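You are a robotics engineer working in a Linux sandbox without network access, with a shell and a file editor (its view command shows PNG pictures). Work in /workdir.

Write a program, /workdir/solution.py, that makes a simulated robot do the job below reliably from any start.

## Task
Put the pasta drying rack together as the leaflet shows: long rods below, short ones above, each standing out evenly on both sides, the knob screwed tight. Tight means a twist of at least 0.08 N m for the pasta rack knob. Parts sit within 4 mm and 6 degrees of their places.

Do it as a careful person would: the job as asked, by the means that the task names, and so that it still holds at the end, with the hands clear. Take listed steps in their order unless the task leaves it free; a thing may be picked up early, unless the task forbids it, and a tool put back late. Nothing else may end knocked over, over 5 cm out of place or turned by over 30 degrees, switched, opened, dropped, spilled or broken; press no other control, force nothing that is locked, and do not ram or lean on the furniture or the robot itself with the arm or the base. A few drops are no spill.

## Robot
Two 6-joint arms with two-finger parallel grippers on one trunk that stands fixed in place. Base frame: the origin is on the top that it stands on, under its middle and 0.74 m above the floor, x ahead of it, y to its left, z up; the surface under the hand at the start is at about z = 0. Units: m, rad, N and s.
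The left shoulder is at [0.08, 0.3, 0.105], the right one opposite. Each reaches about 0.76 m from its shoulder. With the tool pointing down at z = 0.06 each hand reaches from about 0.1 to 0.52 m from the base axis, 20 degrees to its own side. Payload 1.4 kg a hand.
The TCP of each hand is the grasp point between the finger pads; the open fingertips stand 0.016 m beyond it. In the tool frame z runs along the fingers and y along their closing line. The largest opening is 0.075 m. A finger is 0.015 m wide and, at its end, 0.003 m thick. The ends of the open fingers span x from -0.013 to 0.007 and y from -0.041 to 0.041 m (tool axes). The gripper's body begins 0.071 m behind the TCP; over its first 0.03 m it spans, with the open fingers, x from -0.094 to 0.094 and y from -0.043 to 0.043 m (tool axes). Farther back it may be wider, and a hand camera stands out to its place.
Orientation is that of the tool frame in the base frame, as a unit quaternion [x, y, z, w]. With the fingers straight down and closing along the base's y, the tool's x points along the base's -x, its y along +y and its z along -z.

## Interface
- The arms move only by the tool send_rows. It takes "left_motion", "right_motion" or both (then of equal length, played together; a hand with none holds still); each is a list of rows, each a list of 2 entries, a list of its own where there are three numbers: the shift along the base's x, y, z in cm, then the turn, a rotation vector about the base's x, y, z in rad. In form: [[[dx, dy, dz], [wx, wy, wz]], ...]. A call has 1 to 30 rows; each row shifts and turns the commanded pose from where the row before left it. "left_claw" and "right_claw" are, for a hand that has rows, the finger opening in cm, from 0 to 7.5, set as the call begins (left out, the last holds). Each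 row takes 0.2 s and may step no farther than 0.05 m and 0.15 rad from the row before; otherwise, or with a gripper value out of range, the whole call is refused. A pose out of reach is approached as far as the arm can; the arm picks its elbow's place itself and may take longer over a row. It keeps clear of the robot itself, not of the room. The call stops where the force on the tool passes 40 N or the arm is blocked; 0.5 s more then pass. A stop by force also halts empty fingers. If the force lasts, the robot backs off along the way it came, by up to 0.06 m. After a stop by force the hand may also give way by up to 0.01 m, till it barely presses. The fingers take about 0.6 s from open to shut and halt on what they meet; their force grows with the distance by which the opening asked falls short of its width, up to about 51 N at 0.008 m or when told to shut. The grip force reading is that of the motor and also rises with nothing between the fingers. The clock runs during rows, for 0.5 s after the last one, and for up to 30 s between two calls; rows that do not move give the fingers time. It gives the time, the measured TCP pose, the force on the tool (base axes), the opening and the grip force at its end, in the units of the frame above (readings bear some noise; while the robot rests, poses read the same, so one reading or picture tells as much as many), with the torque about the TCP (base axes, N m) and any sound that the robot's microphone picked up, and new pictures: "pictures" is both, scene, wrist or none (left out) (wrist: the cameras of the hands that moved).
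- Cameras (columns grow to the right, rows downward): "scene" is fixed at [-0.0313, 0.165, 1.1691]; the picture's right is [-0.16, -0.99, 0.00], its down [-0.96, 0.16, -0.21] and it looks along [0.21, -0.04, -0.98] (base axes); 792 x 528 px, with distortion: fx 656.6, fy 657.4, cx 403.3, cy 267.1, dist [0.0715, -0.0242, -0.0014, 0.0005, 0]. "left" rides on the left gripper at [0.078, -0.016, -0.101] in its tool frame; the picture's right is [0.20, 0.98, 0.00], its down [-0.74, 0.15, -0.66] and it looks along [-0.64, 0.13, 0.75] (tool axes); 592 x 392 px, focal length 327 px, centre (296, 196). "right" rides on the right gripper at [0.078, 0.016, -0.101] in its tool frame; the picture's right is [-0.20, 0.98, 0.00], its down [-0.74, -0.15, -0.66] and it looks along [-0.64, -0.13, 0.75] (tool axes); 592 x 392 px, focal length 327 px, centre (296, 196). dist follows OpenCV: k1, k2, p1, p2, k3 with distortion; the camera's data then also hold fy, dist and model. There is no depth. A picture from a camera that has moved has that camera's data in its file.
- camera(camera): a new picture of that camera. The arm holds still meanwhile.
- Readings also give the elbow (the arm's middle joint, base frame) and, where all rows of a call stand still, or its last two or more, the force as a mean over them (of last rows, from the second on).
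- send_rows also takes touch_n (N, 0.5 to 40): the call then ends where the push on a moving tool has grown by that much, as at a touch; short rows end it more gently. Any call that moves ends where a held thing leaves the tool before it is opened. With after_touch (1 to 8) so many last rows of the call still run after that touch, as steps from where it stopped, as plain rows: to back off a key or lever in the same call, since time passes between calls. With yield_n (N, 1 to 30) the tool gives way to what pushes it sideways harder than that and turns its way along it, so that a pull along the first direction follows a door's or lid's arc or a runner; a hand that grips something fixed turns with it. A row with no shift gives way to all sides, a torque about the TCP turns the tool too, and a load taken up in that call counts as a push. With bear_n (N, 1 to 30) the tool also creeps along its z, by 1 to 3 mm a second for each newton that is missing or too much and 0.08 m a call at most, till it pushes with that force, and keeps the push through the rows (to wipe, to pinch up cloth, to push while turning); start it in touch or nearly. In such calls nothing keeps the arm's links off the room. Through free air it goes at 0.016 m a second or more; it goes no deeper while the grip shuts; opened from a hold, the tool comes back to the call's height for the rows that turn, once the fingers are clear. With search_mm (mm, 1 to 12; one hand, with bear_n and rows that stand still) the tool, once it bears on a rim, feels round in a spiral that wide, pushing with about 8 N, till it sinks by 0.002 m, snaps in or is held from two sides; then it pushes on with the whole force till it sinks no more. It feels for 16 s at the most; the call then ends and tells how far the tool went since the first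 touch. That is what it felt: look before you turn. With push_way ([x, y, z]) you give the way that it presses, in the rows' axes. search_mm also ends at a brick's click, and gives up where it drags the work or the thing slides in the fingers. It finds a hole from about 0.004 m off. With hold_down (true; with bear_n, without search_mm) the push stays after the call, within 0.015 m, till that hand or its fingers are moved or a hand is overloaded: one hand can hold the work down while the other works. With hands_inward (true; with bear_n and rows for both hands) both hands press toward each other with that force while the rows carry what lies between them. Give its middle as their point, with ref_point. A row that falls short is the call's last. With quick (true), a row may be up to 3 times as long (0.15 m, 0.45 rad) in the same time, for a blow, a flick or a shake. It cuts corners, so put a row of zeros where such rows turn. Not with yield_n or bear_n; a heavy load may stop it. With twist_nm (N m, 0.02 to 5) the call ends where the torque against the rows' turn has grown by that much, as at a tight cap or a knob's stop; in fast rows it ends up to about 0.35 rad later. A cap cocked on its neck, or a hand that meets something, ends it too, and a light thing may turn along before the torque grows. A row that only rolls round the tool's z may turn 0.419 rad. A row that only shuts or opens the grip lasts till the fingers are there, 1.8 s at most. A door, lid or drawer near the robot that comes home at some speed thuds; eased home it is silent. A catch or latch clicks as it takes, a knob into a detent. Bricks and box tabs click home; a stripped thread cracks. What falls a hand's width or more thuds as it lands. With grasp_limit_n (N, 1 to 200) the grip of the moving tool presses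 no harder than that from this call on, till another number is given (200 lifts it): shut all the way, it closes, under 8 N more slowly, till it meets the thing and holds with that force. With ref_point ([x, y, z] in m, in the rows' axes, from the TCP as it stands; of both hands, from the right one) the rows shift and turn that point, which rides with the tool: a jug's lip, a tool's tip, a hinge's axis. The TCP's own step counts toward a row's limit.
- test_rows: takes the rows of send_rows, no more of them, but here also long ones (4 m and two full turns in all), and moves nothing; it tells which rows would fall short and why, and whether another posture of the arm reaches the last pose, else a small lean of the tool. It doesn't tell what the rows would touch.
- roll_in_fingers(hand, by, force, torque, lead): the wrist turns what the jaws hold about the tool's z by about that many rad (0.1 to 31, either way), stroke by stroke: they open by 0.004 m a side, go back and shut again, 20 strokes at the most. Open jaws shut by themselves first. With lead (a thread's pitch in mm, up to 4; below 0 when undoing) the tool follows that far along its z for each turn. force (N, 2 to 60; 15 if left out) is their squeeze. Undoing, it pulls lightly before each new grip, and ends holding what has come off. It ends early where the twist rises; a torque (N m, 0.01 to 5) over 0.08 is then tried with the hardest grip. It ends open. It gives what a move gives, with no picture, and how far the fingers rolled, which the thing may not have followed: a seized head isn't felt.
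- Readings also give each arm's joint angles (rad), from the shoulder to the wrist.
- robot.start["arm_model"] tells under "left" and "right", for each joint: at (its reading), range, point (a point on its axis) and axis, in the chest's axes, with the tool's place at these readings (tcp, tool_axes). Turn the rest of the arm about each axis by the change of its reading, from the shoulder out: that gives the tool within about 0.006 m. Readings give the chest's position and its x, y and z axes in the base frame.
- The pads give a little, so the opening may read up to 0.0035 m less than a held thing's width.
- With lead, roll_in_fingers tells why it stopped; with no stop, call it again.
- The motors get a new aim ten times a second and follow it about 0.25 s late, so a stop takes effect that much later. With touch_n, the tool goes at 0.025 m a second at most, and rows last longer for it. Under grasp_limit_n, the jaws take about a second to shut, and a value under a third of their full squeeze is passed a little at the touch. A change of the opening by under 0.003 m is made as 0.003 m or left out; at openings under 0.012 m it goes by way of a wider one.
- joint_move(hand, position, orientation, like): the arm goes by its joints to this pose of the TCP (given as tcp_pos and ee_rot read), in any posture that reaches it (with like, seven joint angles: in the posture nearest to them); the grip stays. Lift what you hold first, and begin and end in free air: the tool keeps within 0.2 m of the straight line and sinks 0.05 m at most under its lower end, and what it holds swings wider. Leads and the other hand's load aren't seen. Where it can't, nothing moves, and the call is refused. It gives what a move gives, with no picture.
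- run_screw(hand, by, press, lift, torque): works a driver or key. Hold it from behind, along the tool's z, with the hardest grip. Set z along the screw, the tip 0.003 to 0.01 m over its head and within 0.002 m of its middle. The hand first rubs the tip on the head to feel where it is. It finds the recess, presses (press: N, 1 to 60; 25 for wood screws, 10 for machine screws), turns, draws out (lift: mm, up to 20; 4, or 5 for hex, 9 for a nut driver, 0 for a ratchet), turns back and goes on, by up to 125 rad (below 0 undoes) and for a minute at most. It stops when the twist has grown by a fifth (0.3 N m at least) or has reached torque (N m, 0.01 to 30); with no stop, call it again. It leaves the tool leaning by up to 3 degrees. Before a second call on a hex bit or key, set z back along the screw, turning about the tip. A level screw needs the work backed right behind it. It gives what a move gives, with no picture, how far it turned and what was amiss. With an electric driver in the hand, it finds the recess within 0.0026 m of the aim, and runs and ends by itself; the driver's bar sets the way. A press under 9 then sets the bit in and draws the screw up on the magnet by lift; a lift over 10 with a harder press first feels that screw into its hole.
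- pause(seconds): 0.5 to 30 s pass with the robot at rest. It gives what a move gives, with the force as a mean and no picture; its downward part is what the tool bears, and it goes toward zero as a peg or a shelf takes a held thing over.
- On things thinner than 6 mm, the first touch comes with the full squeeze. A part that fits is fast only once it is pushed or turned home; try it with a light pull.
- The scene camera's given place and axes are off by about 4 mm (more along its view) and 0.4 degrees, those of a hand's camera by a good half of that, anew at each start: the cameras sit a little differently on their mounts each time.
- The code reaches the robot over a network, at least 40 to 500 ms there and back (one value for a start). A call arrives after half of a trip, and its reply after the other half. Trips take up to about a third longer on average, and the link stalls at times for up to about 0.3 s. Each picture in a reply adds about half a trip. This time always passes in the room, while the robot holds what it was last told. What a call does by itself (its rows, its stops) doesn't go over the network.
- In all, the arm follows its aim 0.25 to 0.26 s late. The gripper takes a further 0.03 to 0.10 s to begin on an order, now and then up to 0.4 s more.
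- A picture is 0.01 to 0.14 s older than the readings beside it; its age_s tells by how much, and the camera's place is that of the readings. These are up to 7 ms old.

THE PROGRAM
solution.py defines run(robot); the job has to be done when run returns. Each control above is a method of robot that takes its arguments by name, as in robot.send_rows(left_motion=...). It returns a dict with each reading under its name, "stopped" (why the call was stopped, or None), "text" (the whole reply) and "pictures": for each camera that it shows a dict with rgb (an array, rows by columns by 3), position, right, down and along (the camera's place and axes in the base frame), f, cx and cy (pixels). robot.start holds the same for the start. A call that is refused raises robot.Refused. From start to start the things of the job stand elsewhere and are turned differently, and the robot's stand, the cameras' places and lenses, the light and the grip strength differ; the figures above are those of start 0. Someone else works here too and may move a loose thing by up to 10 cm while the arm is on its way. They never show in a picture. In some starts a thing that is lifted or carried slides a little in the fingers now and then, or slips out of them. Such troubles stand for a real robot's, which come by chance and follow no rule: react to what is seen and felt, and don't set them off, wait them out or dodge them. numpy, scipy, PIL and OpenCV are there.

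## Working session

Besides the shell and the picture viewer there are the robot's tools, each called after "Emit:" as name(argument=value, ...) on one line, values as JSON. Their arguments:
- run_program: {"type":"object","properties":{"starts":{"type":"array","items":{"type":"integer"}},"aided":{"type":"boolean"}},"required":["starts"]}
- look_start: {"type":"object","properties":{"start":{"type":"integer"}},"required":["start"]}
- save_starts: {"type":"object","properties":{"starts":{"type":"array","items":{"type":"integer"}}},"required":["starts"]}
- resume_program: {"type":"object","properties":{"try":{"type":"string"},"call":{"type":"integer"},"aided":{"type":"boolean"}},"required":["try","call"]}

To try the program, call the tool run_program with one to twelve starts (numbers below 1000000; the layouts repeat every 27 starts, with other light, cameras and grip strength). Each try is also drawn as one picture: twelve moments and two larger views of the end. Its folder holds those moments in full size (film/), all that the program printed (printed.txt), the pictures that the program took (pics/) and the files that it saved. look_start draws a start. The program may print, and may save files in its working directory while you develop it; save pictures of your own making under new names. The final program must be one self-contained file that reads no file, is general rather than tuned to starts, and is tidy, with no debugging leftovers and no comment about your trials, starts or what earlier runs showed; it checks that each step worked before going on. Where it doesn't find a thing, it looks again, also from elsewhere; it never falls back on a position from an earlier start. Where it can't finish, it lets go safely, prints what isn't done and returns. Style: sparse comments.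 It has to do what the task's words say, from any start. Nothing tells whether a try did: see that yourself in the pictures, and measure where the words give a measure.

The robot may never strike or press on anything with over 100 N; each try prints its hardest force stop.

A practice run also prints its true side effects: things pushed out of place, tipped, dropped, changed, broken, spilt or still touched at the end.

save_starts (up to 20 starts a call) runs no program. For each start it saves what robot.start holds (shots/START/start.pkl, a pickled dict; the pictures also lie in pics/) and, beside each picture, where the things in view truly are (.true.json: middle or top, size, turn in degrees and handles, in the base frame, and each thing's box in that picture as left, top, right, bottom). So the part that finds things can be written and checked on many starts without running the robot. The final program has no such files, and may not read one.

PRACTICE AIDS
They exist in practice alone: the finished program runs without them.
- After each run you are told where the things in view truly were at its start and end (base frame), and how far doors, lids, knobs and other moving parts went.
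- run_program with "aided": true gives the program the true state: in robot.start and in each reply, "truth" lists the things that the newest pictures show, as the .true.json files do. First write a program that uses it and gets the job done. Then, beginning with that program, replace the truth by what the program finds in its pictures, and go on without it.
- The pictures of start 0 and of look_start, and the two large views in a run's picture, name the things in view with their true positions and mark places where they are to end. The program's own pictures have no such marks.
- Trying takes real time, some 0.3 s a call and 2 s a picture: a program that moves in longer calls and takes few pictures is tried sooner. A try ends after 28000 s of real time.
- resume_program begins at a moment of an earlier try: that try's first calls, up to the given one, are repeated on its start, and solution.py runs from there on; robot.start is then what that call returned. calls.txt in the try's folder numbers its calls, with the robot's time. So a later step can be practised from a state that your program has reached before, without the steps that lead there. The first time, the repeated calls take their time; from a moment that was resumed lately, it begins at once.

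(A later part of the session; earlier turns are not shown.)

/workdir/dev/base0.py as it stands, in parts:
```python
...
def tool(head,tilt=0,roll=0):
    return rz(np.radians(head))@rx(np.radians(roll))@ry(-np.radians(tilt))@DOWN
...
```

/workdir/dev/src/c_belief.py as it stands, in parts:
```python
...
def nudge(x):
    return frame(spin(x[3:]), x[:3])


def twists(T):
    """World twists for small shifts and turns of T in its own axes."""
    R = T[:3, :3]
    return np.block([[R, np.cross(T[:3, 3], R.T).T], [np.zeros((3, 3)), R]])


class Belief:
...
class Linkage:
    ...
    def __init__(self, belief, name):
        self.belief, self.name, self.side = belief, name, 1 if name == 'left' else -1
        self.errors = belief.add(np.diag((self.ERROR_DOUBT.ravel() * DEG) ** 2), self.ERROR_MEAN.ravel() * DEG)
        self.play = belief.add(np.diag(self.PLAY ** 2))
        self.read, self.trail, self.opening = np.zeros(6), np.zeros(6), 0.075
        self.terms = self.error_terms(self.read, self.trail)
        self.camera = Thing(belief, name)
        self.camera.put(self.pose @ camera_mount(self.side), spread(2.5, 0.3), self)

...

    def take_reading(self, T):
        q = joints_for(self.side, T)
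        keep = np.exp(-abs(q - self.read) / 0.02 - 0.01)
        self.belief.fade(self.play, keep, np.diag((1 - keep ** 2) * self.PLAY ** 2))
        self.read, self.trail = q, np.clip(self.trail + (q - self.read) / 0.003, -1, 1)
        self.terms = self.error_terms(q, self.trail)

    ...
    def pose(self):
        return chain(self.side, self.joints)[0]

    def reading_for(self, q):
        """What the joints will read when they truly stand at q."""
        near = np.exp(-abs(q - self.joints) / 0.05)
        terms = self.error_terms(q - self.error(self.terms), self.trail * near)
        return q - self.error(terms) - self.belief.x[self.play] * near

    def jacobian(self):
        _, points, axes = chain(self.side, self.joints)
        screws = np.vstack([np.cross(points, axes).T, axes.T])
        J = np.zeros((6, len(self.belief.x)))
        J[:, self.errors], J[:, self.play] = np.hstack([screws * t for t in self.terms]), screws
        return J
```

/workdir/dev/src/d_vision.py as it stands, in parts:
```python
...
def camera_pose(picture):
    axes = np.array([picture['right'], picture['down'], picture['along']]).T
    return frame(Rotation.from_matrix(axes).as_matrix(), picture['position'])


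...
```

View /workdir/dev/v.png

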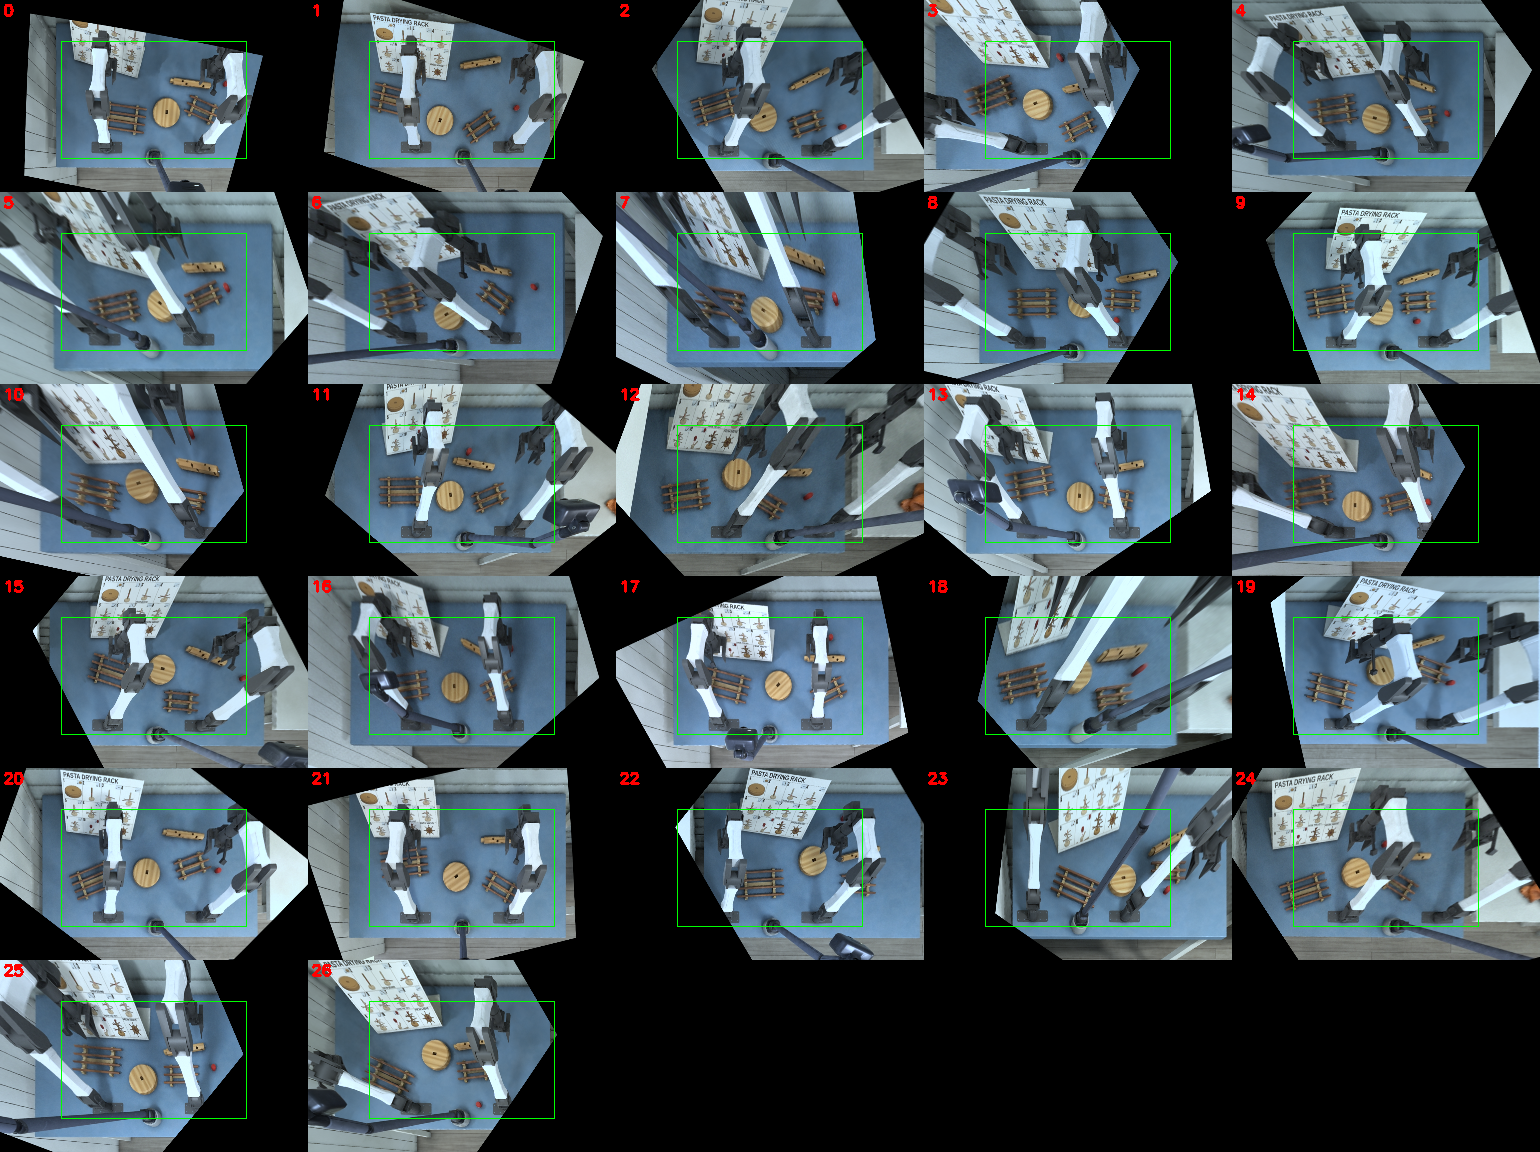

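```bash
cd /workdir && cp -r dev/src dev/src_v0 && cat > dev/src/a_geometry.py <<'E'
"""Assembles the pasta drying rack: post into the foot, seven rods from the bottom up, knob on top.

The arms' readings are some degrees off, so the program keeps one Gaussian belief over the arms' errors and the
parts' poses and refines it by fitting the parts' outlines to the edges in every picture.
"""
import itertools

import cv2
import numpy as np
from scipy.linalg import block_diag
from scipy.spatial.distance import cdist
from scipy.spatial.transform import Rotation

MM = 1e-3
DEG = np.pi / 180
EX, EY, EZ = np.eye(3)
X, Y, Z = range(3)
norm = np.linalg.norm


class Setback(Exception):
    """A step did not work out; it may be tried again."""


# ---------------------------------------------------------------- geometry (poses are 4 x 4, or stacks of them)

def spin(vector):
    return Rotation.from_rotvec(vector).as_matrix() if np.ndim(vector) > 1 else cv2.Rodrigues(np.array(vector, float))[0]


def spin_of(T):
    return Rotation.from_matrix(T[..., :3, :3]).as_rotvec()


def frame(R, p=np.zeros(3)):
    T = np.zeros(np.broadcast_shapes(R.shape[:-2], np.shape(p)[:-1]) + (4, 4))
    T[..., :3, :3], T[..., :3, 3], T[..., 3, 3] = R, p, 1
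    return T


def shift(p):
    return frame(np.eye(3), p)


def slide(axis, distance):
    return shift(np.multiply.outer(distance, np.eye(3)[axis]))


def turn(axis, angle):
    T = shift(np.zeros(np.shape(angle) + (3,)))
    i, j = (axis + 1) % 3, (axis + 2) % 3
    T[..., i, i] = T[..., j, j] = np.cos(angle)
    T[..., j, i], T[..., i, j] = np.sin(angle), -np.sin(angle)
    return T


def about(point, T):
    return shift(point) @ T @ shift(-point)


def inverse(T):
    R = T[..., :3, :3].swapaxes(-1, -2)
    return frame(R, -(R @ T[..., :3, 3:])[..., 0])


def carry(T, points):
    return np.asarray(points) @ T[..., :3, :3].swapaxes(-1, -2) + (T[..., None, :3, 3] if np.ndim(points) > 1 else T[..., :3, 3])


def unit(v):
    return v / (norm(v, axis=-1, keepdims=True) + 1e-12)


def wrap(angle, period=2 * np.pi):
    return (angle + period / 2) % period - period / 2


def ramp(x, zero, one):
    return np.clip((x - zero) / (one - zero), 0, 1)


def bearing(v):
    return np.arctan2(v[..., 1], v[..., 0])


def swing(a, b):
    """The shortest rotation vector that takes direction a to b."""
    axis = np.cross(a, b)
    return unit(axis) * np.arctan2(norm(axis, axis=-1), np.sum(a * b, -1))[..., None]


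def gap(A, B):
    trace = np.sum(A[..., :3, :3] * B[..., :3, :3], (-1, -2))
    return norm((B - A)[..., :3, 3], axis=-1), np.arccos(np.clip((trace - 1) / 2, -1, 1))


def line(A, B):
    far, wide = gap(A, B)
    t = np.linspace(0, 1, int(far / 0.005 + wide / 0.03) + 2)[:, None]
    return frame(spin(spin_of(B @ inverse(A)) * t) @ A[:3, :3], A[:3, 3] + (B - A)[:3, 3] * t)


# ---------------------------------------------------------------- kinematics

UPPER_ARM, FOREARM, FOREARM_BEND, WRIST_LINK = 0.264, np.hypot(0.06, 0.245), np.arctan2(0.06, 0.245), 0.074
JOINT_AXES = [Z, Y, Y, Y, X, Z]
LINKS = shift([(0.02, 0, 0), (0, 0, UPPER_ARM), (-0.06, 0, 0.245), (0, 0, WRIST_LINK), (0, 0, 0), (0.044, 0, 0.1663)])
JOINT_LOW = np.array([-2.5, -1.5359, 0.035, -1.5359, -1.5359, -2.059])
JOINT_HIGH = np.array([2.5, 2.059, 3.054, 1.5359, 1.5359, 2.059])
LINK_WEIGHT = np.array([0, 14, 10, 4.5, 4, 6])


def shoulder(side):
    return np.array([0.06, 0.3 * side, 0.105])


def chain(side, q):
    """The poses of the six links and of the tool."""
    poses, T = [], shift(shoulder(side))
    for i, axis in enumerate(JOINT_AXES):
        poses.append(T @ turn(axis, q[..., i]))
        T = poses[-1] @ LINKS[i]
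    return np.array(poses + [T])


def joints_for(side, T):
    w = carry(T, -LINKS[5, :3, 3]) - shoulder(side)
    M = turn(Z, -bearing(w)) @ T
    pitch = np.arctan2(M[..., 0, 2], M[..., 2, 2]) % (2 * np.pi)
    out, up = norm(w[..., :2], axis=-1) - 0.02 - WRIST_LINK * np.sin(pitch), w[..., 2] - WRIST_LINK * np.cos(pitch)
    bend = np.arccos(np.clip((out ** 2 + up ** 2 - UPPER_ARM ** 2 - FOREARM ** 2) / (2 * UPPER_ARM * FOREARM), -1, 1))
    lift = np.arctan2(out, up) - np.arctan2(FOREARM * np.sin(bend), UPPER_ARM + FOREARM * np.cos(bend))
    elbow = bend + FOREARM_BEND
    return np.stack([bearing(w), lift, elbow, pitch - lift - elbow, -np.arcsin(np.clip(M[..., 1, 2], -1, 1)),
                     np.arctan2(M[..., 1, 0], M[..., 1, 1])], -1)


def joint_room(q):
    """How far the posture is from the joints' ends and from a stretched arm or a folded wrist."""
    low = np.maximum(JOINT_LOW, [-2.2, -1.3, FOREARM_BEND + 0.2, -2, -1.42, -3])
    high = np.minimum(JOINT_HIGH, [2.2, 2, 2.85, 2, 1.42, 3])
    return np.minimum(q - low, high - q).min(-1)


def screws(side, q):
    """The tool's world twist for each joint, as columns."""
    links = chain(side, q)[:6]
    axes = links[range(6), :3, JOINT_AXES]
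    return np.vstack([np.cross(links[:, :3, 3], axes).T, axes.T])


def weight_torques(side, q):
    links = chain(side, q)
    points, axes = links[:6, :3, 3], links[range(6), :3, JOINT_AXES]
    centres = (points + np.vstack([points[1:], carry(links[5], [0.02, 0, 0.16])])) / 2
    moment = np.cumsum((LINK_WEIGHT[:, None] * centres)[::-1], 0)[::-1]
    lever = moment - np.cumsum(LINK_WEIGHT[::-1])[::-1, None] * points
    return axes[:, 1] * lever[:, 0] - axes[:, 0] * lever[:, 1]


def camera_mount(side):
    along, right = unit(np.array([-0.6431, 0.1332 * side, 0.7542])), unit(np.array([0.1332 * side, 0.6431, 0]))
    return frame(np.array([right, np.cross(along, right), along]).T, (0.078, -0.0161 * side, -0.1008))


E
cat > dev/t7.py <<'E'
for f in ('a_geometry',): exec(open(f'dev/src/{f}.py').read())
import pickle,json
np.set_printoptions(precision=4,suppress=True)
q=np.array([[0.1,0.3,1.2,0.5,-0.4,1.0],[0.3,-0.3,1.9,-0.5,0.4,-1.0]]); print(joints_for(1,chain(1,q)[6]),joints_for(1,chain(1,q[0])[6]))
ims=[]
for s in (1,4,9,13,20,22):
    d=pickle.load(open(f'shots/{s}/start.pkl','rb')); pic=d['pictures']['scene']
    t=[t for t in json.load(open(f'shots/{s}/pics/000_scene.true.json'))['things'] if 'leaf' in t['name']][0]
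    T=shift(np.array(t['centre'])*[1,1,0])@turn(Z,(t['yaw']+90)*DEG)
    R=np.array([pic['right'],pic['down'],pic['along']]); K=np.array([[pic['f'],0,pic['cx']],[0,pic['fy'],pic['cy']],[0,0,1]])
    im=pic['rgb'][:,:,::-1].copy()
    def pr(P): return cv2.projectPoints((carry(T,P)-pic['position'])@R.T,np.zeros(3),np.zeros(3),K,np.array(pic['dist'],float))[0].round().astype(np.int32)
    cv2.polylines(im,[pr([[-.0965,.21,0],[-.0965,-.21,0],[.0965,-.21,0],[.0965,.21,0]])],True,(0,255,0))
    cv2.polylines(im,[pr([[-.0965,.21,0.003],[-.0965,-.21,0.003],[.0425,-.21,0.265],[.0425,.21,0.265]])],True,(0,0,255))
    c=pr([[0,0,0.13]])[0,0]; im=cv2.getRectSubPix(im,(400,300),(float(c[0]),float(c[1]))); ims.append(im)
cv2.imwrite('dev/v.png',np.vstack([np.hstack(ims[:3]),np.hstack(ims[3:])]))
E
python dev/t7.py
```

```text
[[ 0.1  0.3  1.2  0.5 -0.4  1. ]
 [ 0.3 -0.3  1.9 -0.5  0.4 -1. ]] [ 0.1  0.3  1.2  0.5 -0.4  1. ]
```

View /workdir/dev/v.png

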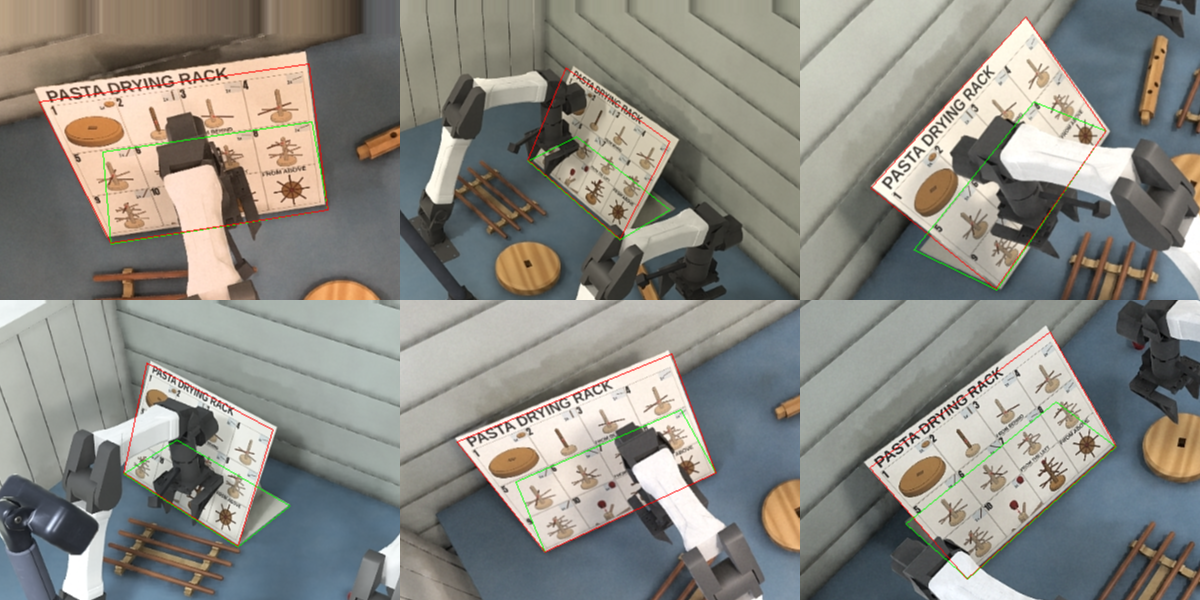

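```bash
cd /workdir && cat > dev/src/b_shapes.py <<'E'
# ---------------------------------------------------------------- the parts' shapes, each about its own z

FOOT_RADIUS, FOOT_HEIGHT = 0.085, 0.03
SOCKET = (0.012, 0.008)
POST_FLAT, POST_LENGTH, TENON_LENGTH, STUD_LENGTH = 0.017, 0.234, 0.022, 0.014
HOLE_RADIUS = 0.0062
HOLES = [slide(Z, 0.053 + 0.027 * i) @ turn(Z, 45 * i * DEG) @ turn(Y, np.pi / 2) for i in range(7)]
ROD_RADIUS, LONG, SHORT = 0.006, 0.30, 0.22
REST_HEIGHT, REST_PITCH = 0.018, 0.046
KNOB_RADIUS, KNOB_WAIST = 0.016, 0.02
KNOB_HEAD = [(0.013, 0.007), (0.0152, 0.012), (0.0159, 0.016), (0.0159, 0.023), (0.0141, 0.027), (0.0115, 0.031)]
KNOB_NECK = [(0.013, 0), (0.013, 0.003)]
OUTLINE, HOLE_RIM, CREASE = range(3)


def ring(radius, z, n=48, phase=0.0):
    a = phase + np.arange(n) * 2 * np.pi / n
    return np.c_[radius * np.cos(a), radius * np.sin(a), np.full(n, z)]


def lathe(profile, n=48, phase=0.0):
    return np.vstack([ring(r, z, n, phase) for r, z in profile])


def on_axis(*heights):
    return np.outer(heights, EZ)


def rectangle(a, b, z):
    return np.array([[a, b, z], [-a, b, z], [-a, -b, z], [a, -b, z]])


def lattice(*values):
    return np.array(list(itertools.product(*values)), float)


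def loop(corners, kind):
    return corners, np.roll(corners, -1, 0), kind


def weighted(*groups):
    return np.vstack([np.c_[points, np.full(len(points), w / len(points))] for points, w in groups])


def box_distance(points, low, high):
    return norm(points - np.clip(points, low, high), axis=-1)


class Shape:
    """solids: corners of the convex pieces. probes: places that show (+) or don't show (-) the part's colour."""

    def __init__(self, colour, solids, probes, width=None, weight=0.0):
        self.colour, self.solids, self.probes, self.width, self.weight = colour, solids, probes, width, weight
        self.drums = [(norm(s[:, :2], axis=1).max(), s[:, 2].min(), s[:, 2].max()) for s in solids]
        self.middle = solids[0].mean(0)
        self.balls = np.array([[0, 0, z, r] for r, low, high in self.drums
                               for z in np.linspace(low + 0.6 * r, high - 0.6 * r, int((high - low) / 0.018) + 1)])

    def marks(self, eye):
        """Edges on the first solid's faces, as seen from eye."""
        return []

    def distance(self, points):
        flat = np.stack([norm(points[..., :2], axis=-1), points[..., 2]], -1)
        return np.min([box_distance(flat, (0, low), (r, high)) for r, low, high in self.drums], 0)

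    def lying(self, height):
        return slide(Z, height) @ turn(Y, np.pi / 2) @ shift(-self.middle)


class Foot(Shape):
    def __init__(self):
        body = lathe([(FOOT_RADIUS, 0), (FOOT_RADIUS, FOOT_HEIGHT - 0.005), (FOOT_RADIUS - 0.005, FOOT_HEIGHT)], 96)
        probes = weighted((lathe([(r, FOOT_HEIGHT) for r in (0.04, 0.062, 0.072, 0.079)], 12), 1),
                          (lathe([(r, 0.018) for r in (0.091, 0.1)], 12), -0.7))
        super().__init__('wood', [body], probes)

    def marks(self, eye):
        return [loop(rectangle(*SOCKET, FOOT_HEIGHT), HOLE_RIM)]


class Post(Shape):
    def __init__(self):
        corner = POST_FLAT / np.cos(np.pi / 8)
        body = lathe([(corner, 0), (corner, POST_LENGTH)], 8, np.pi / 8)
        tenon = np.vstack([rectangle(*SOCKET, 0), rectangle(*SOCKET, 0.003 - TENON_LENGTH),
                           rectangle(SOCKET[0] - 0.0015, SOCKET[1] - 0.0015, -TENON_LENGTH)])
        along = np.linspace(0, POST_LENGTH - 0.005, 10)
        probes = weighted((lathe([(0.011, z) for z in along], 4), 1), (lathe([(0.032, z) for z in along], 8), -0.7),
                          (on_axis(-TENON_LENGTH - 0.01, POST_LENGTH + 0.012), -0.15))
        super().__init__('wood', [body, tenon], probes, 2 * POST_FLAT, 1.4)

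    def marks(self, eye):
        def faces(i):
            return eye[0] * np.cos(i * np.pi / 4) + eye[1] * np.sin(i * np.pi / 4) - POST_FLAT

        edges = []
        for (i, hole), side in itertools.product(enumerate(HOLES), (1, -1)):
            if faces(i + 2 - 2 * side) > 0.3 * norm(eye - hole[:3, 3]):
                edges.append(loop(carry(hole, ring(HOLE_RADIUS, side * POST_FLAT, 24)), HOLE_RIM))
        for i in range(8):
            if min(faces(i), faces(i + 1)) > 0.3 * norm(eye[:2]):
                edges.append((self.solids[0][[i]], self.solids[0][[i + 8]], CREASE))
        return edges


class Rod(Shape):
    def __init__(self, length):
        self.half = h = length / 2
        body = lathe([(0.0035, -h), (ROD_RADIUS, 0.004 - h), (ROD_RADIUS, h - 0.004), (0.0035, h)], 24)
        along = np.linspace(0.004 - h, h - 0.004, 28)
        probes = weighted((on_axis(*along), 1), (lathe([(0.015, z) for z in along[::3]], 4), -0.6),
                          (on_axis(*(s * (h + d) for s in (1, -1) for d in (0.005, 0.015, 0.03))), -0.5))
        super().__init__('rod', [body], probes, 2 * ROD_RADIUS, 0.8 * length)


class Knob(Shape):
    def __init__(self):
        probes = weighted((lathe([(0.005, KNOB_WAIST), (0.012, KNOB_WAIST)], 6), 1),
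                          (lathe([(0.024, KNOB_WAIST), (0.032, KNOB_WAIST)], 8), -0.8))
        super().__init__('red', [lathe(KNOB_HEAD, 32), lathe(KNOB_NECK, 32)], probes, 2 * KNOB_RADIUS, 0.2)


class Leaflet:
    """A board that leans back along x from its lower edge."""

    colour, drums, middle = 'paper', [], np.zeros(3)
    board = turn(Y, 35 * DEG)
    across = np.linspace(-0.2, 0.2, 11)
    probes = weighted((carry(board, lattice([0], across, [0.012, 0.03, 0.07, 0.12, 0.2, 0.3])), 0.7),
                      (carry(board, lattice([0], [-0.2, 0.2], [0.015, 0.04, 0.07, 0.1])), 0.3),
                      (carry(board, lattice([0], [-0.25, -0.222, 0.222, 0.25], [0.015, 0.04, 0.07])), -0.3),
                      (lattice([-0.01, -0.03, -0.06], across, [0]), -0.7))

    def distance(self, points):
        return box_distance(carry(inverse(self.board), points), (0, -0.21, 0), (0.2, 0.21, 0.325))


class Rest:
    """The bars that a row of rods lies on; the rods point along x."""

    drums = []

    def __init__(self, length, count):
        self.span, self.breadth = 0.3 * length, REST_PITCH * count / 2

    def distance(self, points):
        folded = np.where([True, False, False], abs(points), points)
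        return box_distance(folded, (self.span - 0.008, -self.breadth, 0), (self.span + 0.008, self.breadth, REST_HEIGHT))


def hits_drum(eye, points, drum, margin):
    """Whether the sight lines from eye to the points pass through a cylinder about z."""
    radius, low, high = drum
    d = points - eye
    a, b = np.sum(d[..., :2] ** 2, -1) + 1e-12, np.sum((d * eye)[..., :2], -1)
    square = b * b - a * (np.sum(eye[..., :2] ** 2, -1) - (radius + margin) ** 2)
    root = np.sqrt(np.maximum(square, 0))
    ends = [(z - eye[..., 2]) / (d[..., 2] + 1e-12) for z in (low - margin, high + margin)]
    enter, leave = np.maximum((-b - root) / a, np.minimum(*ends)), np.minimum((-b + root) / a, np.maximum(*ends))
    return (square > 0) & (np.maximum(enter, 0) < np.minimum(leave, 1))


# ---------------------------------------------------------------- the robot's shape

FINGER = np.array([[8, 0, 17], [-8.3, 0.1, 10.8], [6.4, 2.7, 15.1], [4.2, 0.3, -4.3], [8.6, 7.3, -13.7],
                   [2.7, 3.1, -52.6], [-70.6, 2.9, -63.1], [7.7, 27.6, -59.3], [-14, 24, -78], [-16, 0, -74.4]]) * MM
SLIDER = lattice([-14], [-37, 22], [-55, -80]) * MM
RAIL = lattice([-14], [-46, 46], [-59, -80]) * MM
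OPEN = 0.075

# Balls (x, y, z, radius) that wrap a finger, the hand and, by their number in the chain, the links.
FINGER_BALLS = np.array([[3, 2, 11, 5], [-5, 2, 8, 5], [-4, 3, -4, 9], [-1, 6, -21, 10], [-21, 4, -22, 10],
                         [-4, 11, -44, 14], [-28, 7, -42, 12], [-48, 4, -49, 9]]) * MM
HAND_BALLS = np.vstack([lattice([-12, -44, -76], [-28, 28], [-77], [21]),
                        [[84, 0, -108, 28], [45, 0, -112, 16], [12, 0, -115, 14]]]) * MM
LINK_BALLS = [(5, np.array([[0, 0, 48, 34], [0, 0, 0, 37]]) * MM),
              (3, np.array([[-62, 0, 74, 42], [0, 0, 0, 46]]) * MM),
              (2, np.array([[-60, 0, z, 38] for z in (195, 145, 95, 45)]) * MM),
              (1, np.array([[0, 0, 264, 55], [0, 0, 200, 43], [0, 0, 140, 43], [0, 0, 75, 43], [0, 0, 0, 56]]) * MM),
              (0, np.array([[0, 0, -65, 54]]) * MM)]
FINGERS, HAND, TRUNK = slice(0, 16), slice(0, 25), slice(33, 39)


def gripper_solids(opening):
    finger = FINGER + EY * opening / 2
    return [piece * [1, s, 1] for piece in (finger[:7], finger[4:]) for s in (1, -1)] + [SLIDER + EY * opening / 2, RAIL]


def place_balls(T, balls):
    centres = carry(T, balls[:, :3])
    return np.concatenate([centres, np.broadcast_to(balls[:, 3:], centres[..., :1].shape)], -1)


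def arm_balls(links, opening):
    finger = FINGER_BALLS + [0, opening / 2, 0, 0]
    hand = np.vstack([finger, finger * [1, -1, 1, 1], HAND_BALLS])
    return np.concatenate([place_balls(links[i], balls) for i, balls in [(6, hand)] + LINK_BALLS], -2)


E
python - <<'E'
import re
p='/workdir/dev/src/c_belief.py'; s=open(p).read()
s=s.replace("return chain(self.side, self.joints)[0]","return chain(self.side, self.joints)[6]")
s=s.replace("""        _, points, axes = chain(self.side, self.joints)
        screws = np.vstack([np.cross(points, axes).T, axes.T])
        J = np.zeros((6, len(self.belief.x)))
        J[:, self.errors], J[:, self.play] = np.hstack([screws * t for t in self.terms]), screws
""","""        J = np.zeros((6, len(self.belief.x)))
        J[:, self.play] = screws(self.side, self.joints)
        J[:, self.errors] = np.hstack([J[:, self.play] * t for t in self.terms])
""")
s=s.replace("""    def take_reading(self, T):
        q = joints_for(self.side, T)
        keep = np.exp(-abs(q - self.read) / 0.02 - 0.01)""","""    def take_reading(self, q):
        keep = np.exp(-abs(q - self.read) / 0.02)""")
s=s.replace("np.zeros(6), np.zeros(6), 0.075","np.zeros(6), np.zeros(6), OPEN")
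s=s.replace("return frame(spin(x[3:]), x[:3])","return frame(spin(x[..., 3:]), x[..., :3])")
open(p,'w').write(s)
E
cat > dev/src/e_arm.py <<'E'
# ---------------------------------------------------------------- moving one arm

class Arm(Linkage):
    """Postures and poses given to an arm are true ones; it works out the readings and leads them past friction."""

    FRICTION = np.array([4, 10, 7, 9, 9, 7]) * 1e-3
    STIFFNESS = np.array([80, 80, 80, 20, 20, 20])

    def __init__(self, cell, name):
        super().__init__(cell.belief, name)
        self.cell, self.held, self.force = cell, None, np.zeros(3)
        self.note(cell.robot.start)
        self.aim = chain(self.side, self.read)[6]
        self.extra = np.zeros((2, 6))

    def note(self, reply):
        angles = np.array(reply[self.name + '_joint angles'])
        q = (angles - [0, 0, 0, 0, 0, np.pi / 2, 0])[[0, 1, 3, 4, 5, 6]] * [-self.side, 1, 1, 1, -self.side, -self.side]
        T = chain(self.side, q)[6]
        off = inverse(T) @ frame(Rotation.from_quat(reply[self.name + '_ee_rot']).as_matrix(), reply[self.name + '_tcp_pos'])
        trust = np.array([8, 8, 8, 0.8, 0.8, 0.8])
        J = trust[:, None] * np.linalg.solve(twists(T), screws(self.side, q))
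        q += np.linalg.solve(J.T @ J + np.eye(6), J.T @ (trust * np.r_[off[:3, 3], spin_of(off)]))
        if self.name in (reply.get('pictures') or {}):
            q = joints_for(self.side, camera_pose(reply['pictures'][self.name]) @ inverse(camera_mount(self.side)))
        self.take_reading(q)
        self.opening, self.force = reply[self.name + '_gripper_width'], np.array(reply[self.name + '_contact_force'])

    def balls(self):
        return arm_balls(chain(self.side, self.joints), self.opening)

    def send(self, aims, opening=None, **options):
        rows = []
        for aim in aims:
            row = np.array([(aim - self.aim)[:3, 3] * 100, spin_of(aim @ inverse(self.aim))])
            pieces = int(max(norm(row[0]) / 4.9, norm(row[1]) / 0.148)) + 1
            rows += [(row / pieces).tolist()] * pieces
            self.aim = aim
        if opening is not None:
            options[self.name + '_claw'] = opening * 100
        for i in range(0, len(rows), 30):
            reply = self.cell.call('send_rows', **{self.name + '_motion': rows[i:i + 30]}, **options)
            if reply['stopped']:
                self.aim = chain(self.side, self.read)[6]
                raise Setback(f"the {self.name} arm stopped: {reply['stopped']}")
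        return reply

    def aim_for(self, q, way):
        """The aim that brings the joints to q when they come the given way (+1, -1, or 0 to rest there)."""
        lead = self.FRICTION * way + self.extra[0] * (1 - way) / 2 + self.extra[1] * (1 + way) / 2
        if self.held:
            middle = carry(chain(self.side, q)[6] @ self.held.local, self.held.shape.middle)
            lead += np.r_[EZ, np.cross(middle, EZ)] @ screws(self.side, q) * self.held.shape.weight / self.STIFFNESS
        return chain(self.side, np.clip(self.reading_for(q) + lead, JOINT_LOW + 0.005, JOINT_HIGH - 0.005))[6]

    def drive(self, path, pace=1.0, **options):
        """Follows a dense path of postures, easing in and out."""
        path = np.vstack([self.joints, path])
        tools = chain(self.side, path)[6]
        far, wide = gap(tools[:-1], tools[1:])
        time = np.r_[0, np.cumsum(np.max([far / 0.04, wide / 0.13, abs(np.diff(path, axis=0)).max(1) / 0.15], 0) + 1e-9)] / pace
        steps = np.cumsum(np.r_[0.3, 0.7, np.ones(int(time[-1])), 0.7, 0.3, 0.1])
        stops = np.array([np.interp(steps / steps[-1] * time[-1], time, joint) for joint in path.T]).T
        aims, way = [], np.zeros(6)
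        for before, q in zip(np.vstack([path[0], stops]), stops):
            way = np.clip(way + (q - before) / 0.002, -1, 1)
            self.extra *= np.exp(-norm(q - before) / 1.5)
            aims.append(self.aim_for(q, way))
        return self.send(aims + [aims[-1], self.aim_for(path[-1], 0)], **options)

    def settle(self, T, within, point=np.zeros(3), tries=6):
        """Trims the posture until a point of the hand lies within reach of where pose T puts it."""
        goal = joints_for(self.side, T)
        for _ in range(tries):
            far, wide = gap(self.pose @ shift(point), T @ shift(point))
            if far < within and wide < 5 * within:
                break
            short = goal - self.joints
            way = np.sign(short) * (abs(short) > min(0.0015, 0.6 * abs(short).max()))
            self.send([self.aim_for(goal, way)] * 3 + [self.aim_for(goal, 0)])
            self.extra += 0.7 * (goal - self.joints) * [way < 0, way > 0]
            half = np.clip((self.extra[1] - self.extra[0]) / 2, -0.8 * self.FRICTION, self.FRICTION)
            self.extra = np.clip(self.extra.mean(0), -0.04, 0.04) + [-half, half]


E
cat > dev/harness.py <<'E'


# ================================================================ DEV HARNESS
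import pickle as _pk, time as _time, os as _os, traceback as _tb
np.set_printoptions(precision=4, suppress=True, linewidth=200)
E
cat dev/src/[a-e]_*.py dev/harness.py > solution.py && cat >> solution.py <<'E'
class C:
    def __init__(s,r):
        s.robot=r; s.belief=Belief(); s.arms=[Arm(s,n) for n in ('left','right')]; s.n=0
    def call(s,n,**k):
        o=getattr(s.robot,n)(**k); s.n+=1; s.last=o
        for a in s.arms: a.note(o)
        return o
def run(robot):
    c=C(robot); L,R=c.arms; rng=np.random.default_rng(0)
    np.set_printoptions(precision=1)
    hand=lambda p,h,t: shift(p)@turn(Z,h*DEG)@turn(Y,np.pi-t*DEG)
    def goj(a,q,**k): return a.drive(np.linspace(a.joints,q,30),**k)
    park=np.array([0,-0.5,1.7,1.3,0,0])
    for a in c.arms: a.drive(joints_for(a.side,line(a.pose,shift([-0.08,0,0.03])@a.pose))); goj(a,park)
    pt=np.array([-0.2,0,0.09])
    def err(a,T): return ((a.pose-T)@np.r_[pt,1])[:3]*1e3, round(gap(a.pose,T)[1]/DEG,2)
    def dither(a):
        q=joints_for(a.side,a.aim); a.send([chain(a.side,q+a.FRICTION*x*(-1)**i)[6] for i,x in enumerate(np.linspace(1.6,0,12)) for _ in (0,1)])
        print('   dither: read-aim',(chain(a.side,a.read)[6]-a.aim)[:3,3]*1e3,(a.read-q)*1e3)
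    for a in c.arms:
        for k in range(3):
            T=hand([rng.uniform(.25,.36),a.side*rng.uniform(.12,.25),rng.uniform(.1,.2)],-a.side*rng.uniform(50,90),25)
            goj(a,joints_for(a.side,T)); print(a.name,'go',*err(a,T),(a.joints-joints_for(a.side,T))*1e3)
            for i in range(4): a.settle(T,1e-5,pt,1); print('    ',*err(a,T),(a.joints-joints_for(a.side,T))*1e3)
            for i in range(3):
                T2=T@shift(unit(pt)*0.02); a.drive(joints_for(a.side,line(T,T2)),0.15); T=T2; print('  line',*err(a,T),(a.joints-joints_for(a.side,T))*1e3)
        dither(a); goj(a,park)
    a=R; T=hand([0.3,-0.3,0.16],0,0); goj(a,joints_for(-1,T)); A=a.aim
    o=a.send([slide(Z,0.02*i)@A for i in range(1,6)]); print('SHORT',A[:3,3]*1e3,o['stopped'],[k for k in o if 'left' not in k],o['text'][:300],'...',o['text'][-400:]); print(a.aim[:3,3]*1e3)
    o=a.send([slide(Z,-0.04)@a.aim]); dither(a)
    o=c.call('joint_move',hand='right',position=list(A[:3,3]),orientation=list(Rotation.from_matrix(A[:3,:3]).as_quat())); a.aim=A; print(o['time_s'],(chain(a.side,a.read)[6]-a.aim)[:3,3]*1e3); dither(a)
E
```

```text
(no output)
```

Emit:
run_program(starts=[21], aided=true)

```text
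start 21: the program ran to its end; ended at 153 s after 62 calls; force stops 0; side effects: none; picture: runs/009_start21/film.png
truly, at the start (base frame, m): pasta rack foot middle [0.299, 0.037, 0.015], turned 127.0 degrees; pasta rack post middle [0.516, -0.254, 0.017], turned -129.0 degrees; long drying rod middle [0.312, 0.36, 0.018], turned -84.0 degrees; long drying rod middle [0.358, 0.365, 0.018], turned -84.0 degrees; long drying rod middle [0.404, 0.37, 0.018], turned -84.0 degrees; long drying rod middle [0.45, 0.375, 0.018], turned -84.0 degrees; short drying rod middle [0.199, -0.221, 0.018], turned -120.0 degrees; short drying rod middle [0.239, -0.244, 0.018], turned -120.0 degrees; short drying rod middle [0.279, -0.267, 0.018], turned -120.0 degrees; pasta rack knob middle [0.377, -0.464, 0.016], turned 132.0 degrees; long rod rest middle [0.381, 0.368, 0.009], turned -84.0 degrees; short rod rest middle [0.239, -0.244, 0.009], turned -120.0 degrees; pasta rack leaflet middle [0.632, 0.355, 0.133], turned -90.0 degrees
truly, at the end (base frame, m): pasta rack foot middle [0.299, 0.037, 0.015], turned 127.0 degrees; pasta rack post middle [0.516, -0.254, 0.017], turned -129.0 degrees; long drying rod middle [0.312, 0.36, 0.018], turned -84.0 degrees; long drying rod middle [0.358, 0.365, 0.018], turned -84.0 degrees; long drying rod middle [0.404, 0.37, 0.018], turned -84.0 degrees; long drying rod middle [0.45, 0.375, 0.018], turned -84.0 degrees; short drying rod middle [0.199, -0.221, 0.018], turned -120.0 degrees; short drying rod middle [0.239, -0.244, 0.018], turned -120.0 degrees; short drying rod middle [0.279, -0.267, 0.018], turned -120.0 degrees; pasta rack knob middle [0.377, -0.464, 0.016], turned 132.0 degrees; short rod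 rest middle [0.239, -0.244, 0.009], turned -120.0 degrees; long rod rest middle [0.381, 0.368, 0.009], turned -84.0 degrees; pasta rack leaflet middle [0.632, 0.355, 0.133], turned -90.0 degrees
line [ 0.2 -1.6 -0.9] 0.28 [-1.9 -1.9  3.1  1.2  0.6  2.1]
  line [ 0.7 -1.2 -0.5] 0.19 [-1.6  0.4 -0.6  1.5  2.3 -0.7]
  line [ 0.3 -0.  -0.1] 0.14 [-2.1  1.9 -1.7  0.6 -3.2 -2. ]
right go [-0.6  2.7 -1.4] 0.35 [ 8.1  7.5 -5.8  1.9  2.   4.7]
     [-0.1  1.7 -0.8] 0.26 [ 4.2  5.4 -3.2  0.4 -1.1  4.1]
     [ 0.4  0.7 -0.9] 0.19 [ 1.1  5.3 -3.1  0.6 -0.8  1. ]
     [-0.2 -0.   0.4] 0.08 [-0.3 -1.   0.4  0.4 -1.1  0.7]
     [-0.4 -0.  -0.8] 0.15 [ 0.7  0.8  0.2  0.8  1.6 -1.2]
  line [-1.2 -0.5 -1.4] 0.42 [-3.4 -0.8  7.  -1.  -6.3 -1.7]
  line [-1.6 -1.7 -2.5] 0.44 [-4.7 -2.7 10.5 -0.6 -4.9 -2.4]
  line [ 1.1 -0.7 -0.9] 0.33 [-3.   0.6  4.9 -5.4 -3.3  2.4]
right go [ 3.3 -0.4  0.6] 0.5 [-4.9 -0.3  3.4 -9.  -0.7  2.5]
     [ 0.6  0.3 -0.3] 0.14 [-0.  -0.8  4.  -5.6  0.   0.9]
     [ 0.3  0.4 -0.4] 0.1 [ 0.2 -0.1  3.6 -5.2 -0.4  0.3]
     [-0.3  0.3 -0.7] 0.03 [ 1.4 -0.4  3.  -2.5  0.2  1.1]
     [-0.6 -0.2 -0.6] 0.12 [ 0.5 -0.2  0.6  1.6  0.1 -0. ]
  line [ 0.6 -0.6 -0.7] 0.22 [-5.3  1.9  1.3 -0.  -4.7 -3.9]
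  line [ 0.4 -0.4 -0.1] 0.24 [-0.8 -1.3  2.1 -0.8 -1.3  3.3]
  line [ 1.4 -1.3 -1. ] 0.3 [-2.9 -0.6  2.6 -0.4  1.1  1.7]
   dither: read-aim [-0.4  0.3 -1.8] [ 1.   3.2  3.4 -1.8 -1.   0.5]
SHORT [ 299.3 -300.5  160.4] None ['stopped', 'text', 'time_s', 'right_tcp_pos', 'right_ee_rot', 'right_contact_force', 'right_torque', 'right_gripper_width', 'right_gripper_force', 'right_joint angles', 'right_elbow', 'right hand out of reach, approached as far as the arm can', "right joints allow a turn about the tool's z of", 'chest position', 'chest axes', 'truth', 'pictures'] time_s: 139.7
left_tcp_pos: [0.2718, 0.2996, 0.2637]
left_ee_rot: [0.001, 0.947, -0.002, 0.322]
left_contact_force: [-0.4, -0.1, -1.3]
left_torque: [0.03, -0.01, 0.0]
left_gripper_width: 0.0749
left_gripper_force: 0.2
left_joint angles: [-0.002, -0.501, 0.0, 1.703, 1.283, 1.564, -0.002]
left_elbow:  ... angles: [0.002, 0.052, 0.0, 1.56, 1.52, 1.569, 0.002]
right_elbow: [0.0941, -0.2999, 0.369]
right hand out of reach, approached as far as the arm can: row 2 (row 2: joint 4 at its end (1 is at the shoulder); short by 0.021 m and 0.0 rad)
right joints allow a turn about the tool's z of: [1.745, -1.745]
chest position: [0.0, 0.0, 0.105]
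chest axes: [[1.0, 0.0, 0.0], [0.0, 1.0, 0.0], [0.0, 0.0, 1.0]]
[ 299.3 -300.5  260.4]
   dither: read-aim [  1.2   0.8 -80.6] [   3.9  -70.6  403.4 -341.8    2.1    4.2]
147.3 [ 0.1  0.2 -1.5]
   dither: read-aim [-0.4 -0.3 -1.9] [ 0.8  4.3  4.3 -1.   3.1  1.3]
```

```bash
cd /workdir; cat runs/009_start21/printed.txt
```

```text
left go [1.2 2.  0.6] 0.34 [ 2.8 -2.4 -0.7  2.3 -3.  -1.7]
     [1.1 0.3 2.1] 0.37 [ 3.  -2.5  0.4 -3.9  1.6  2.7]
     [0.7 0.6 0.1] 0.08 [ 3.   0.5  0.1 -1.   1.6  1.5]
     [-0.3 -0.6  0.4] 0.11 [-0.6 -0.1 -0.5 -0.1  0.8  1. ]
     [0.4 0.  0. ] 0.08 [-0.4  0.7 -0.5 -0.5 -0.7 -1.7]
  line [-4.  -0.4 -3.9] 0.71 [-1.3 -0.2  6.2  4.9  4.1  4. ]
  line [-1.6 -0.7 -2.4] 0.29 [-2.3  1.5  3.7 -0.9  0.7 -0. ]
  line [-1.4 -0.1 -0.5] 0.26 [ 1.2 -3.2  6.8 -3.3  5.1  1.5]
left go [-0.4 -1.  -2.4] 0.37 [-4.4  2.1  5.  -3.3 -1.3 -6. ]
     [-0.6 -0.5 -2.2] 0.42 [-2.1  1.9  4.9 -1.2 -0.  -3.9]
     [ 0.  -0.4 -1.3] 0.23 [-2.5  0.2  3.4 -2.3 -1.3 -5. ]
     [-1.1 -0.7  0.3] 0.29 [-2.4  0.6 -2.7  2.8 -0.6  2.9]
     [ 0.2 -0.  -0.8] 0.08 [-0.5  0.9  1.3 -2.4 -1.2  0.3]
  line [-1.2  0.8 -0.2] 0.3 [ 3.  -1.1  1.7  5.   2.4  2.1]
  line [ 0.2  1.3 -0.8] 0.31 [4.4 0.6 2.1 2.  1.9 1.1]
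  line [-1.6 -0.2 -0.2] 0.56 [2.5 2.6 0.4 5.  7.6 3.9]
left go [-1.4 -1.4  0.1] 0.45 [ 0.9 -0.5  2.6 -1.1  5.4  7.1]
     [ 0.2  0.9 -0.9] 0.13 [ 1.5 -0.5  2.5 -1.1 -1.5  0.7]
     [ 0.2  0.9 -0.4] 0.09 [ 2.3 -1.   2.3 -1.4 -0.4  1.3]
     [ 0.3  0.7 -0.3] 0.08 [ 2.  -1.   2.6 -2.3 -0.   1.4]
     [0.4 0.4 1.2] 0.19 [ 1.2 -1.6 -0.9 -0.5 -0.2  0.2]
  line [-1.7  0.  -1.2] 0.42 [ 4.5 -1.4  5.7  1.3  7.6  5.2]
  line [-1.4 -1.3 -1.1] 0.45 [ 0.9 -1.9  8.6 -4.8  8.   2.1]
  line [-1.8 -0.4 -1.5] 0.46 [ 3.1 -2.8  9.6 -2.9  8.5  3.6]
   dither: read-aim [-1.1  0.1 -2.3] [ 1.4  0.   8.1 -1.7  3.8  0.9]
right go [ 1.2 -1.6 -1.6] 0.4 [-2.1 -0.4  4.5 -2.3  1.3  4.2]
     [-0.2 -0.4 -1.7] 0.17 [-0.3  0.5  3.1 -0.8  1.2 -1. ]
     [0.5 0.4 0.8] 0.13 [ 0.9  0.5 -2.1 -0.7  1.2  1. ]
     [0.3 0.6 0.8] 0.13 [ 1.7  0.5 -2.1 -0.7  1.6  1.1]
     [-0.9  1.  -0.9] 0.21 [ 1.2  0.4  3.1 -2.2 -2.9  0.4]
  line [ 0.2 -1.6 -0.9] 0.28 [-1.9 -1.9  3.1  1.2  0.6  2.1]
  line [ 0.7 -1.2 -0.5] 0.19 [-1.6  0.4 -0.6  1.5  2.3 -0.7]
  line [ 0.3 -0.  -0.1] 0.14 [-2.1  1.9 -1.7  0.6 -3.2 -2. ]
right go [-0.6  2.7 -1.4] 0.35 [ 8.1  7.5 -5.8  1.9  2.   4.7]
     [-0.1  1.7 -0.8] 0.26 [ 4.2  5.4 -3.2  0.4 -1.1  4.1]
     [ 0.4  0.7 -0.9] 0.19 [ 1.1  5.3 -3.1  0.6 -0.8  1. ]
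     [-0.2 -0.   0.4] 0.08 [-0.3 -1.   0.4  0.4 -1.1  0.7]
     [-0.4 -0.  -0.8] 0.15 [ 0.7  0.8  0.2  0.8  1.6 -1.2]
  line [-1.2 -0.5 -1.4] 0.42 [-3.4 -0.8  7.  -1.  -6.3 -1.7]
  line [-1.6 -1.7 -2.5] 0.44 [-4.7 -2.7 10.5 -0.6 -4.9 -2.4]
  line [ 1.1 -0.7 -0.9] 0.33 [-3.   0.6  4.9 -5.4 -3.3  2.4]
right go [ 3.3 -0.4  0.6] 0.5 [-4.9 -0.3  3.4 -9.  -0.7  2.5]
     [ 0.6  0.3 -0.3] 0.14 [-0.  -0.8  4.  -5.6  0.   0.9]
     [ 0.3  0.4 -0.4] 0.1 [ 0.2 -0.1  3.6 -5.2 -0.4  0.3]
     [-0.3  0.3 -0.7] 0.03 [ 1.4 -0.4  3.  -2.5  0.2  1.1]
     [-0.6 -0.2 -0.6] 0.12 [ 0.5 -0.2  0.6  1.6  0.1 -0. ]
  line [ 0.6 -0.6 -0.7] 0.22 [-5.3  1.9  1.3 -0.  -4.7 -3.9]
  line [ 0.4 -0.4 -0.1] 0.24 [-0.8 -1.3  2.1 -0.8 -1.3  3.3]
  line [ 1.4 -1.3 -1. ] 0.3 [-2.9 -0.6  2.6 -0.4  1.1  1.7]
   dither: read-aim [-0.4  0.3 -1.8] [ 1.   3.2  3.4 -1.8 -1.   0.5]
SHORT [ 299.3 -300.5  160.4] None ['stopped', 'text', 'time_s', 'right_tcp_pos', 'right_ee_rot', 'right_contact_force', 'right_torque', 'right_gripper_width', 'right_gripper_force', 'right_joint angles', 'right_elbow', 'right hand out of reach, approached as far as the arm can', "right joints allow a turn about the tool's z of", 'chest position', 'chest axes', 'truth', 'pictures'] time_s: 139.7
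left_tcp_pos: [0.2718, 0.2996, 0.2637]
left_ee_rot: [0.001, 0.947, -0.002, 0.322]
left_contact_force: [-0.4, -0.1, -1.3]
left_torque: [0.03, -0.01, 0.0]
left_gripper_width: 0.0749
left_gripper_force: 0.2
left_joint angles: [-0.002, -0.501, 0.0, 1.703, 1.283, 1.564, -0.002]
left_elbow:  ... angles: [0.002, 0.052, 0.0, 1.56, 1.52, 1.569, 0.002]
right_elbow: [0.0941, -0.2999, 0.369]
right hand out of reach, approached as far as the arm can: row 2 (row 2: joint 4 at its end (1 is at the shoulder); short by 0.021 m and 0.0 rad)
right joints allow a turn about the tool's z of: [1.745, -1.745]
chest position: [0.0, 0.0, 0.105]
chest axes: [[1.0, 0.0, 0.0], [0.0, 1.0, 0.0], [0.0, 0.0, 1.0]]
[ 299.3 -300.5  260.4]
   dither: read-aim [  1.2   0.8 -80.6] [   3.9  -70.6  403.4 -341.8    2.1    4.2]
147.3 [ 0.1  0.2 -1.5]
   dither: read-aim [-0.4 -0.3 -1.9] [ 0.8  4.3  4.3 -1.   3.1  1.3]
```

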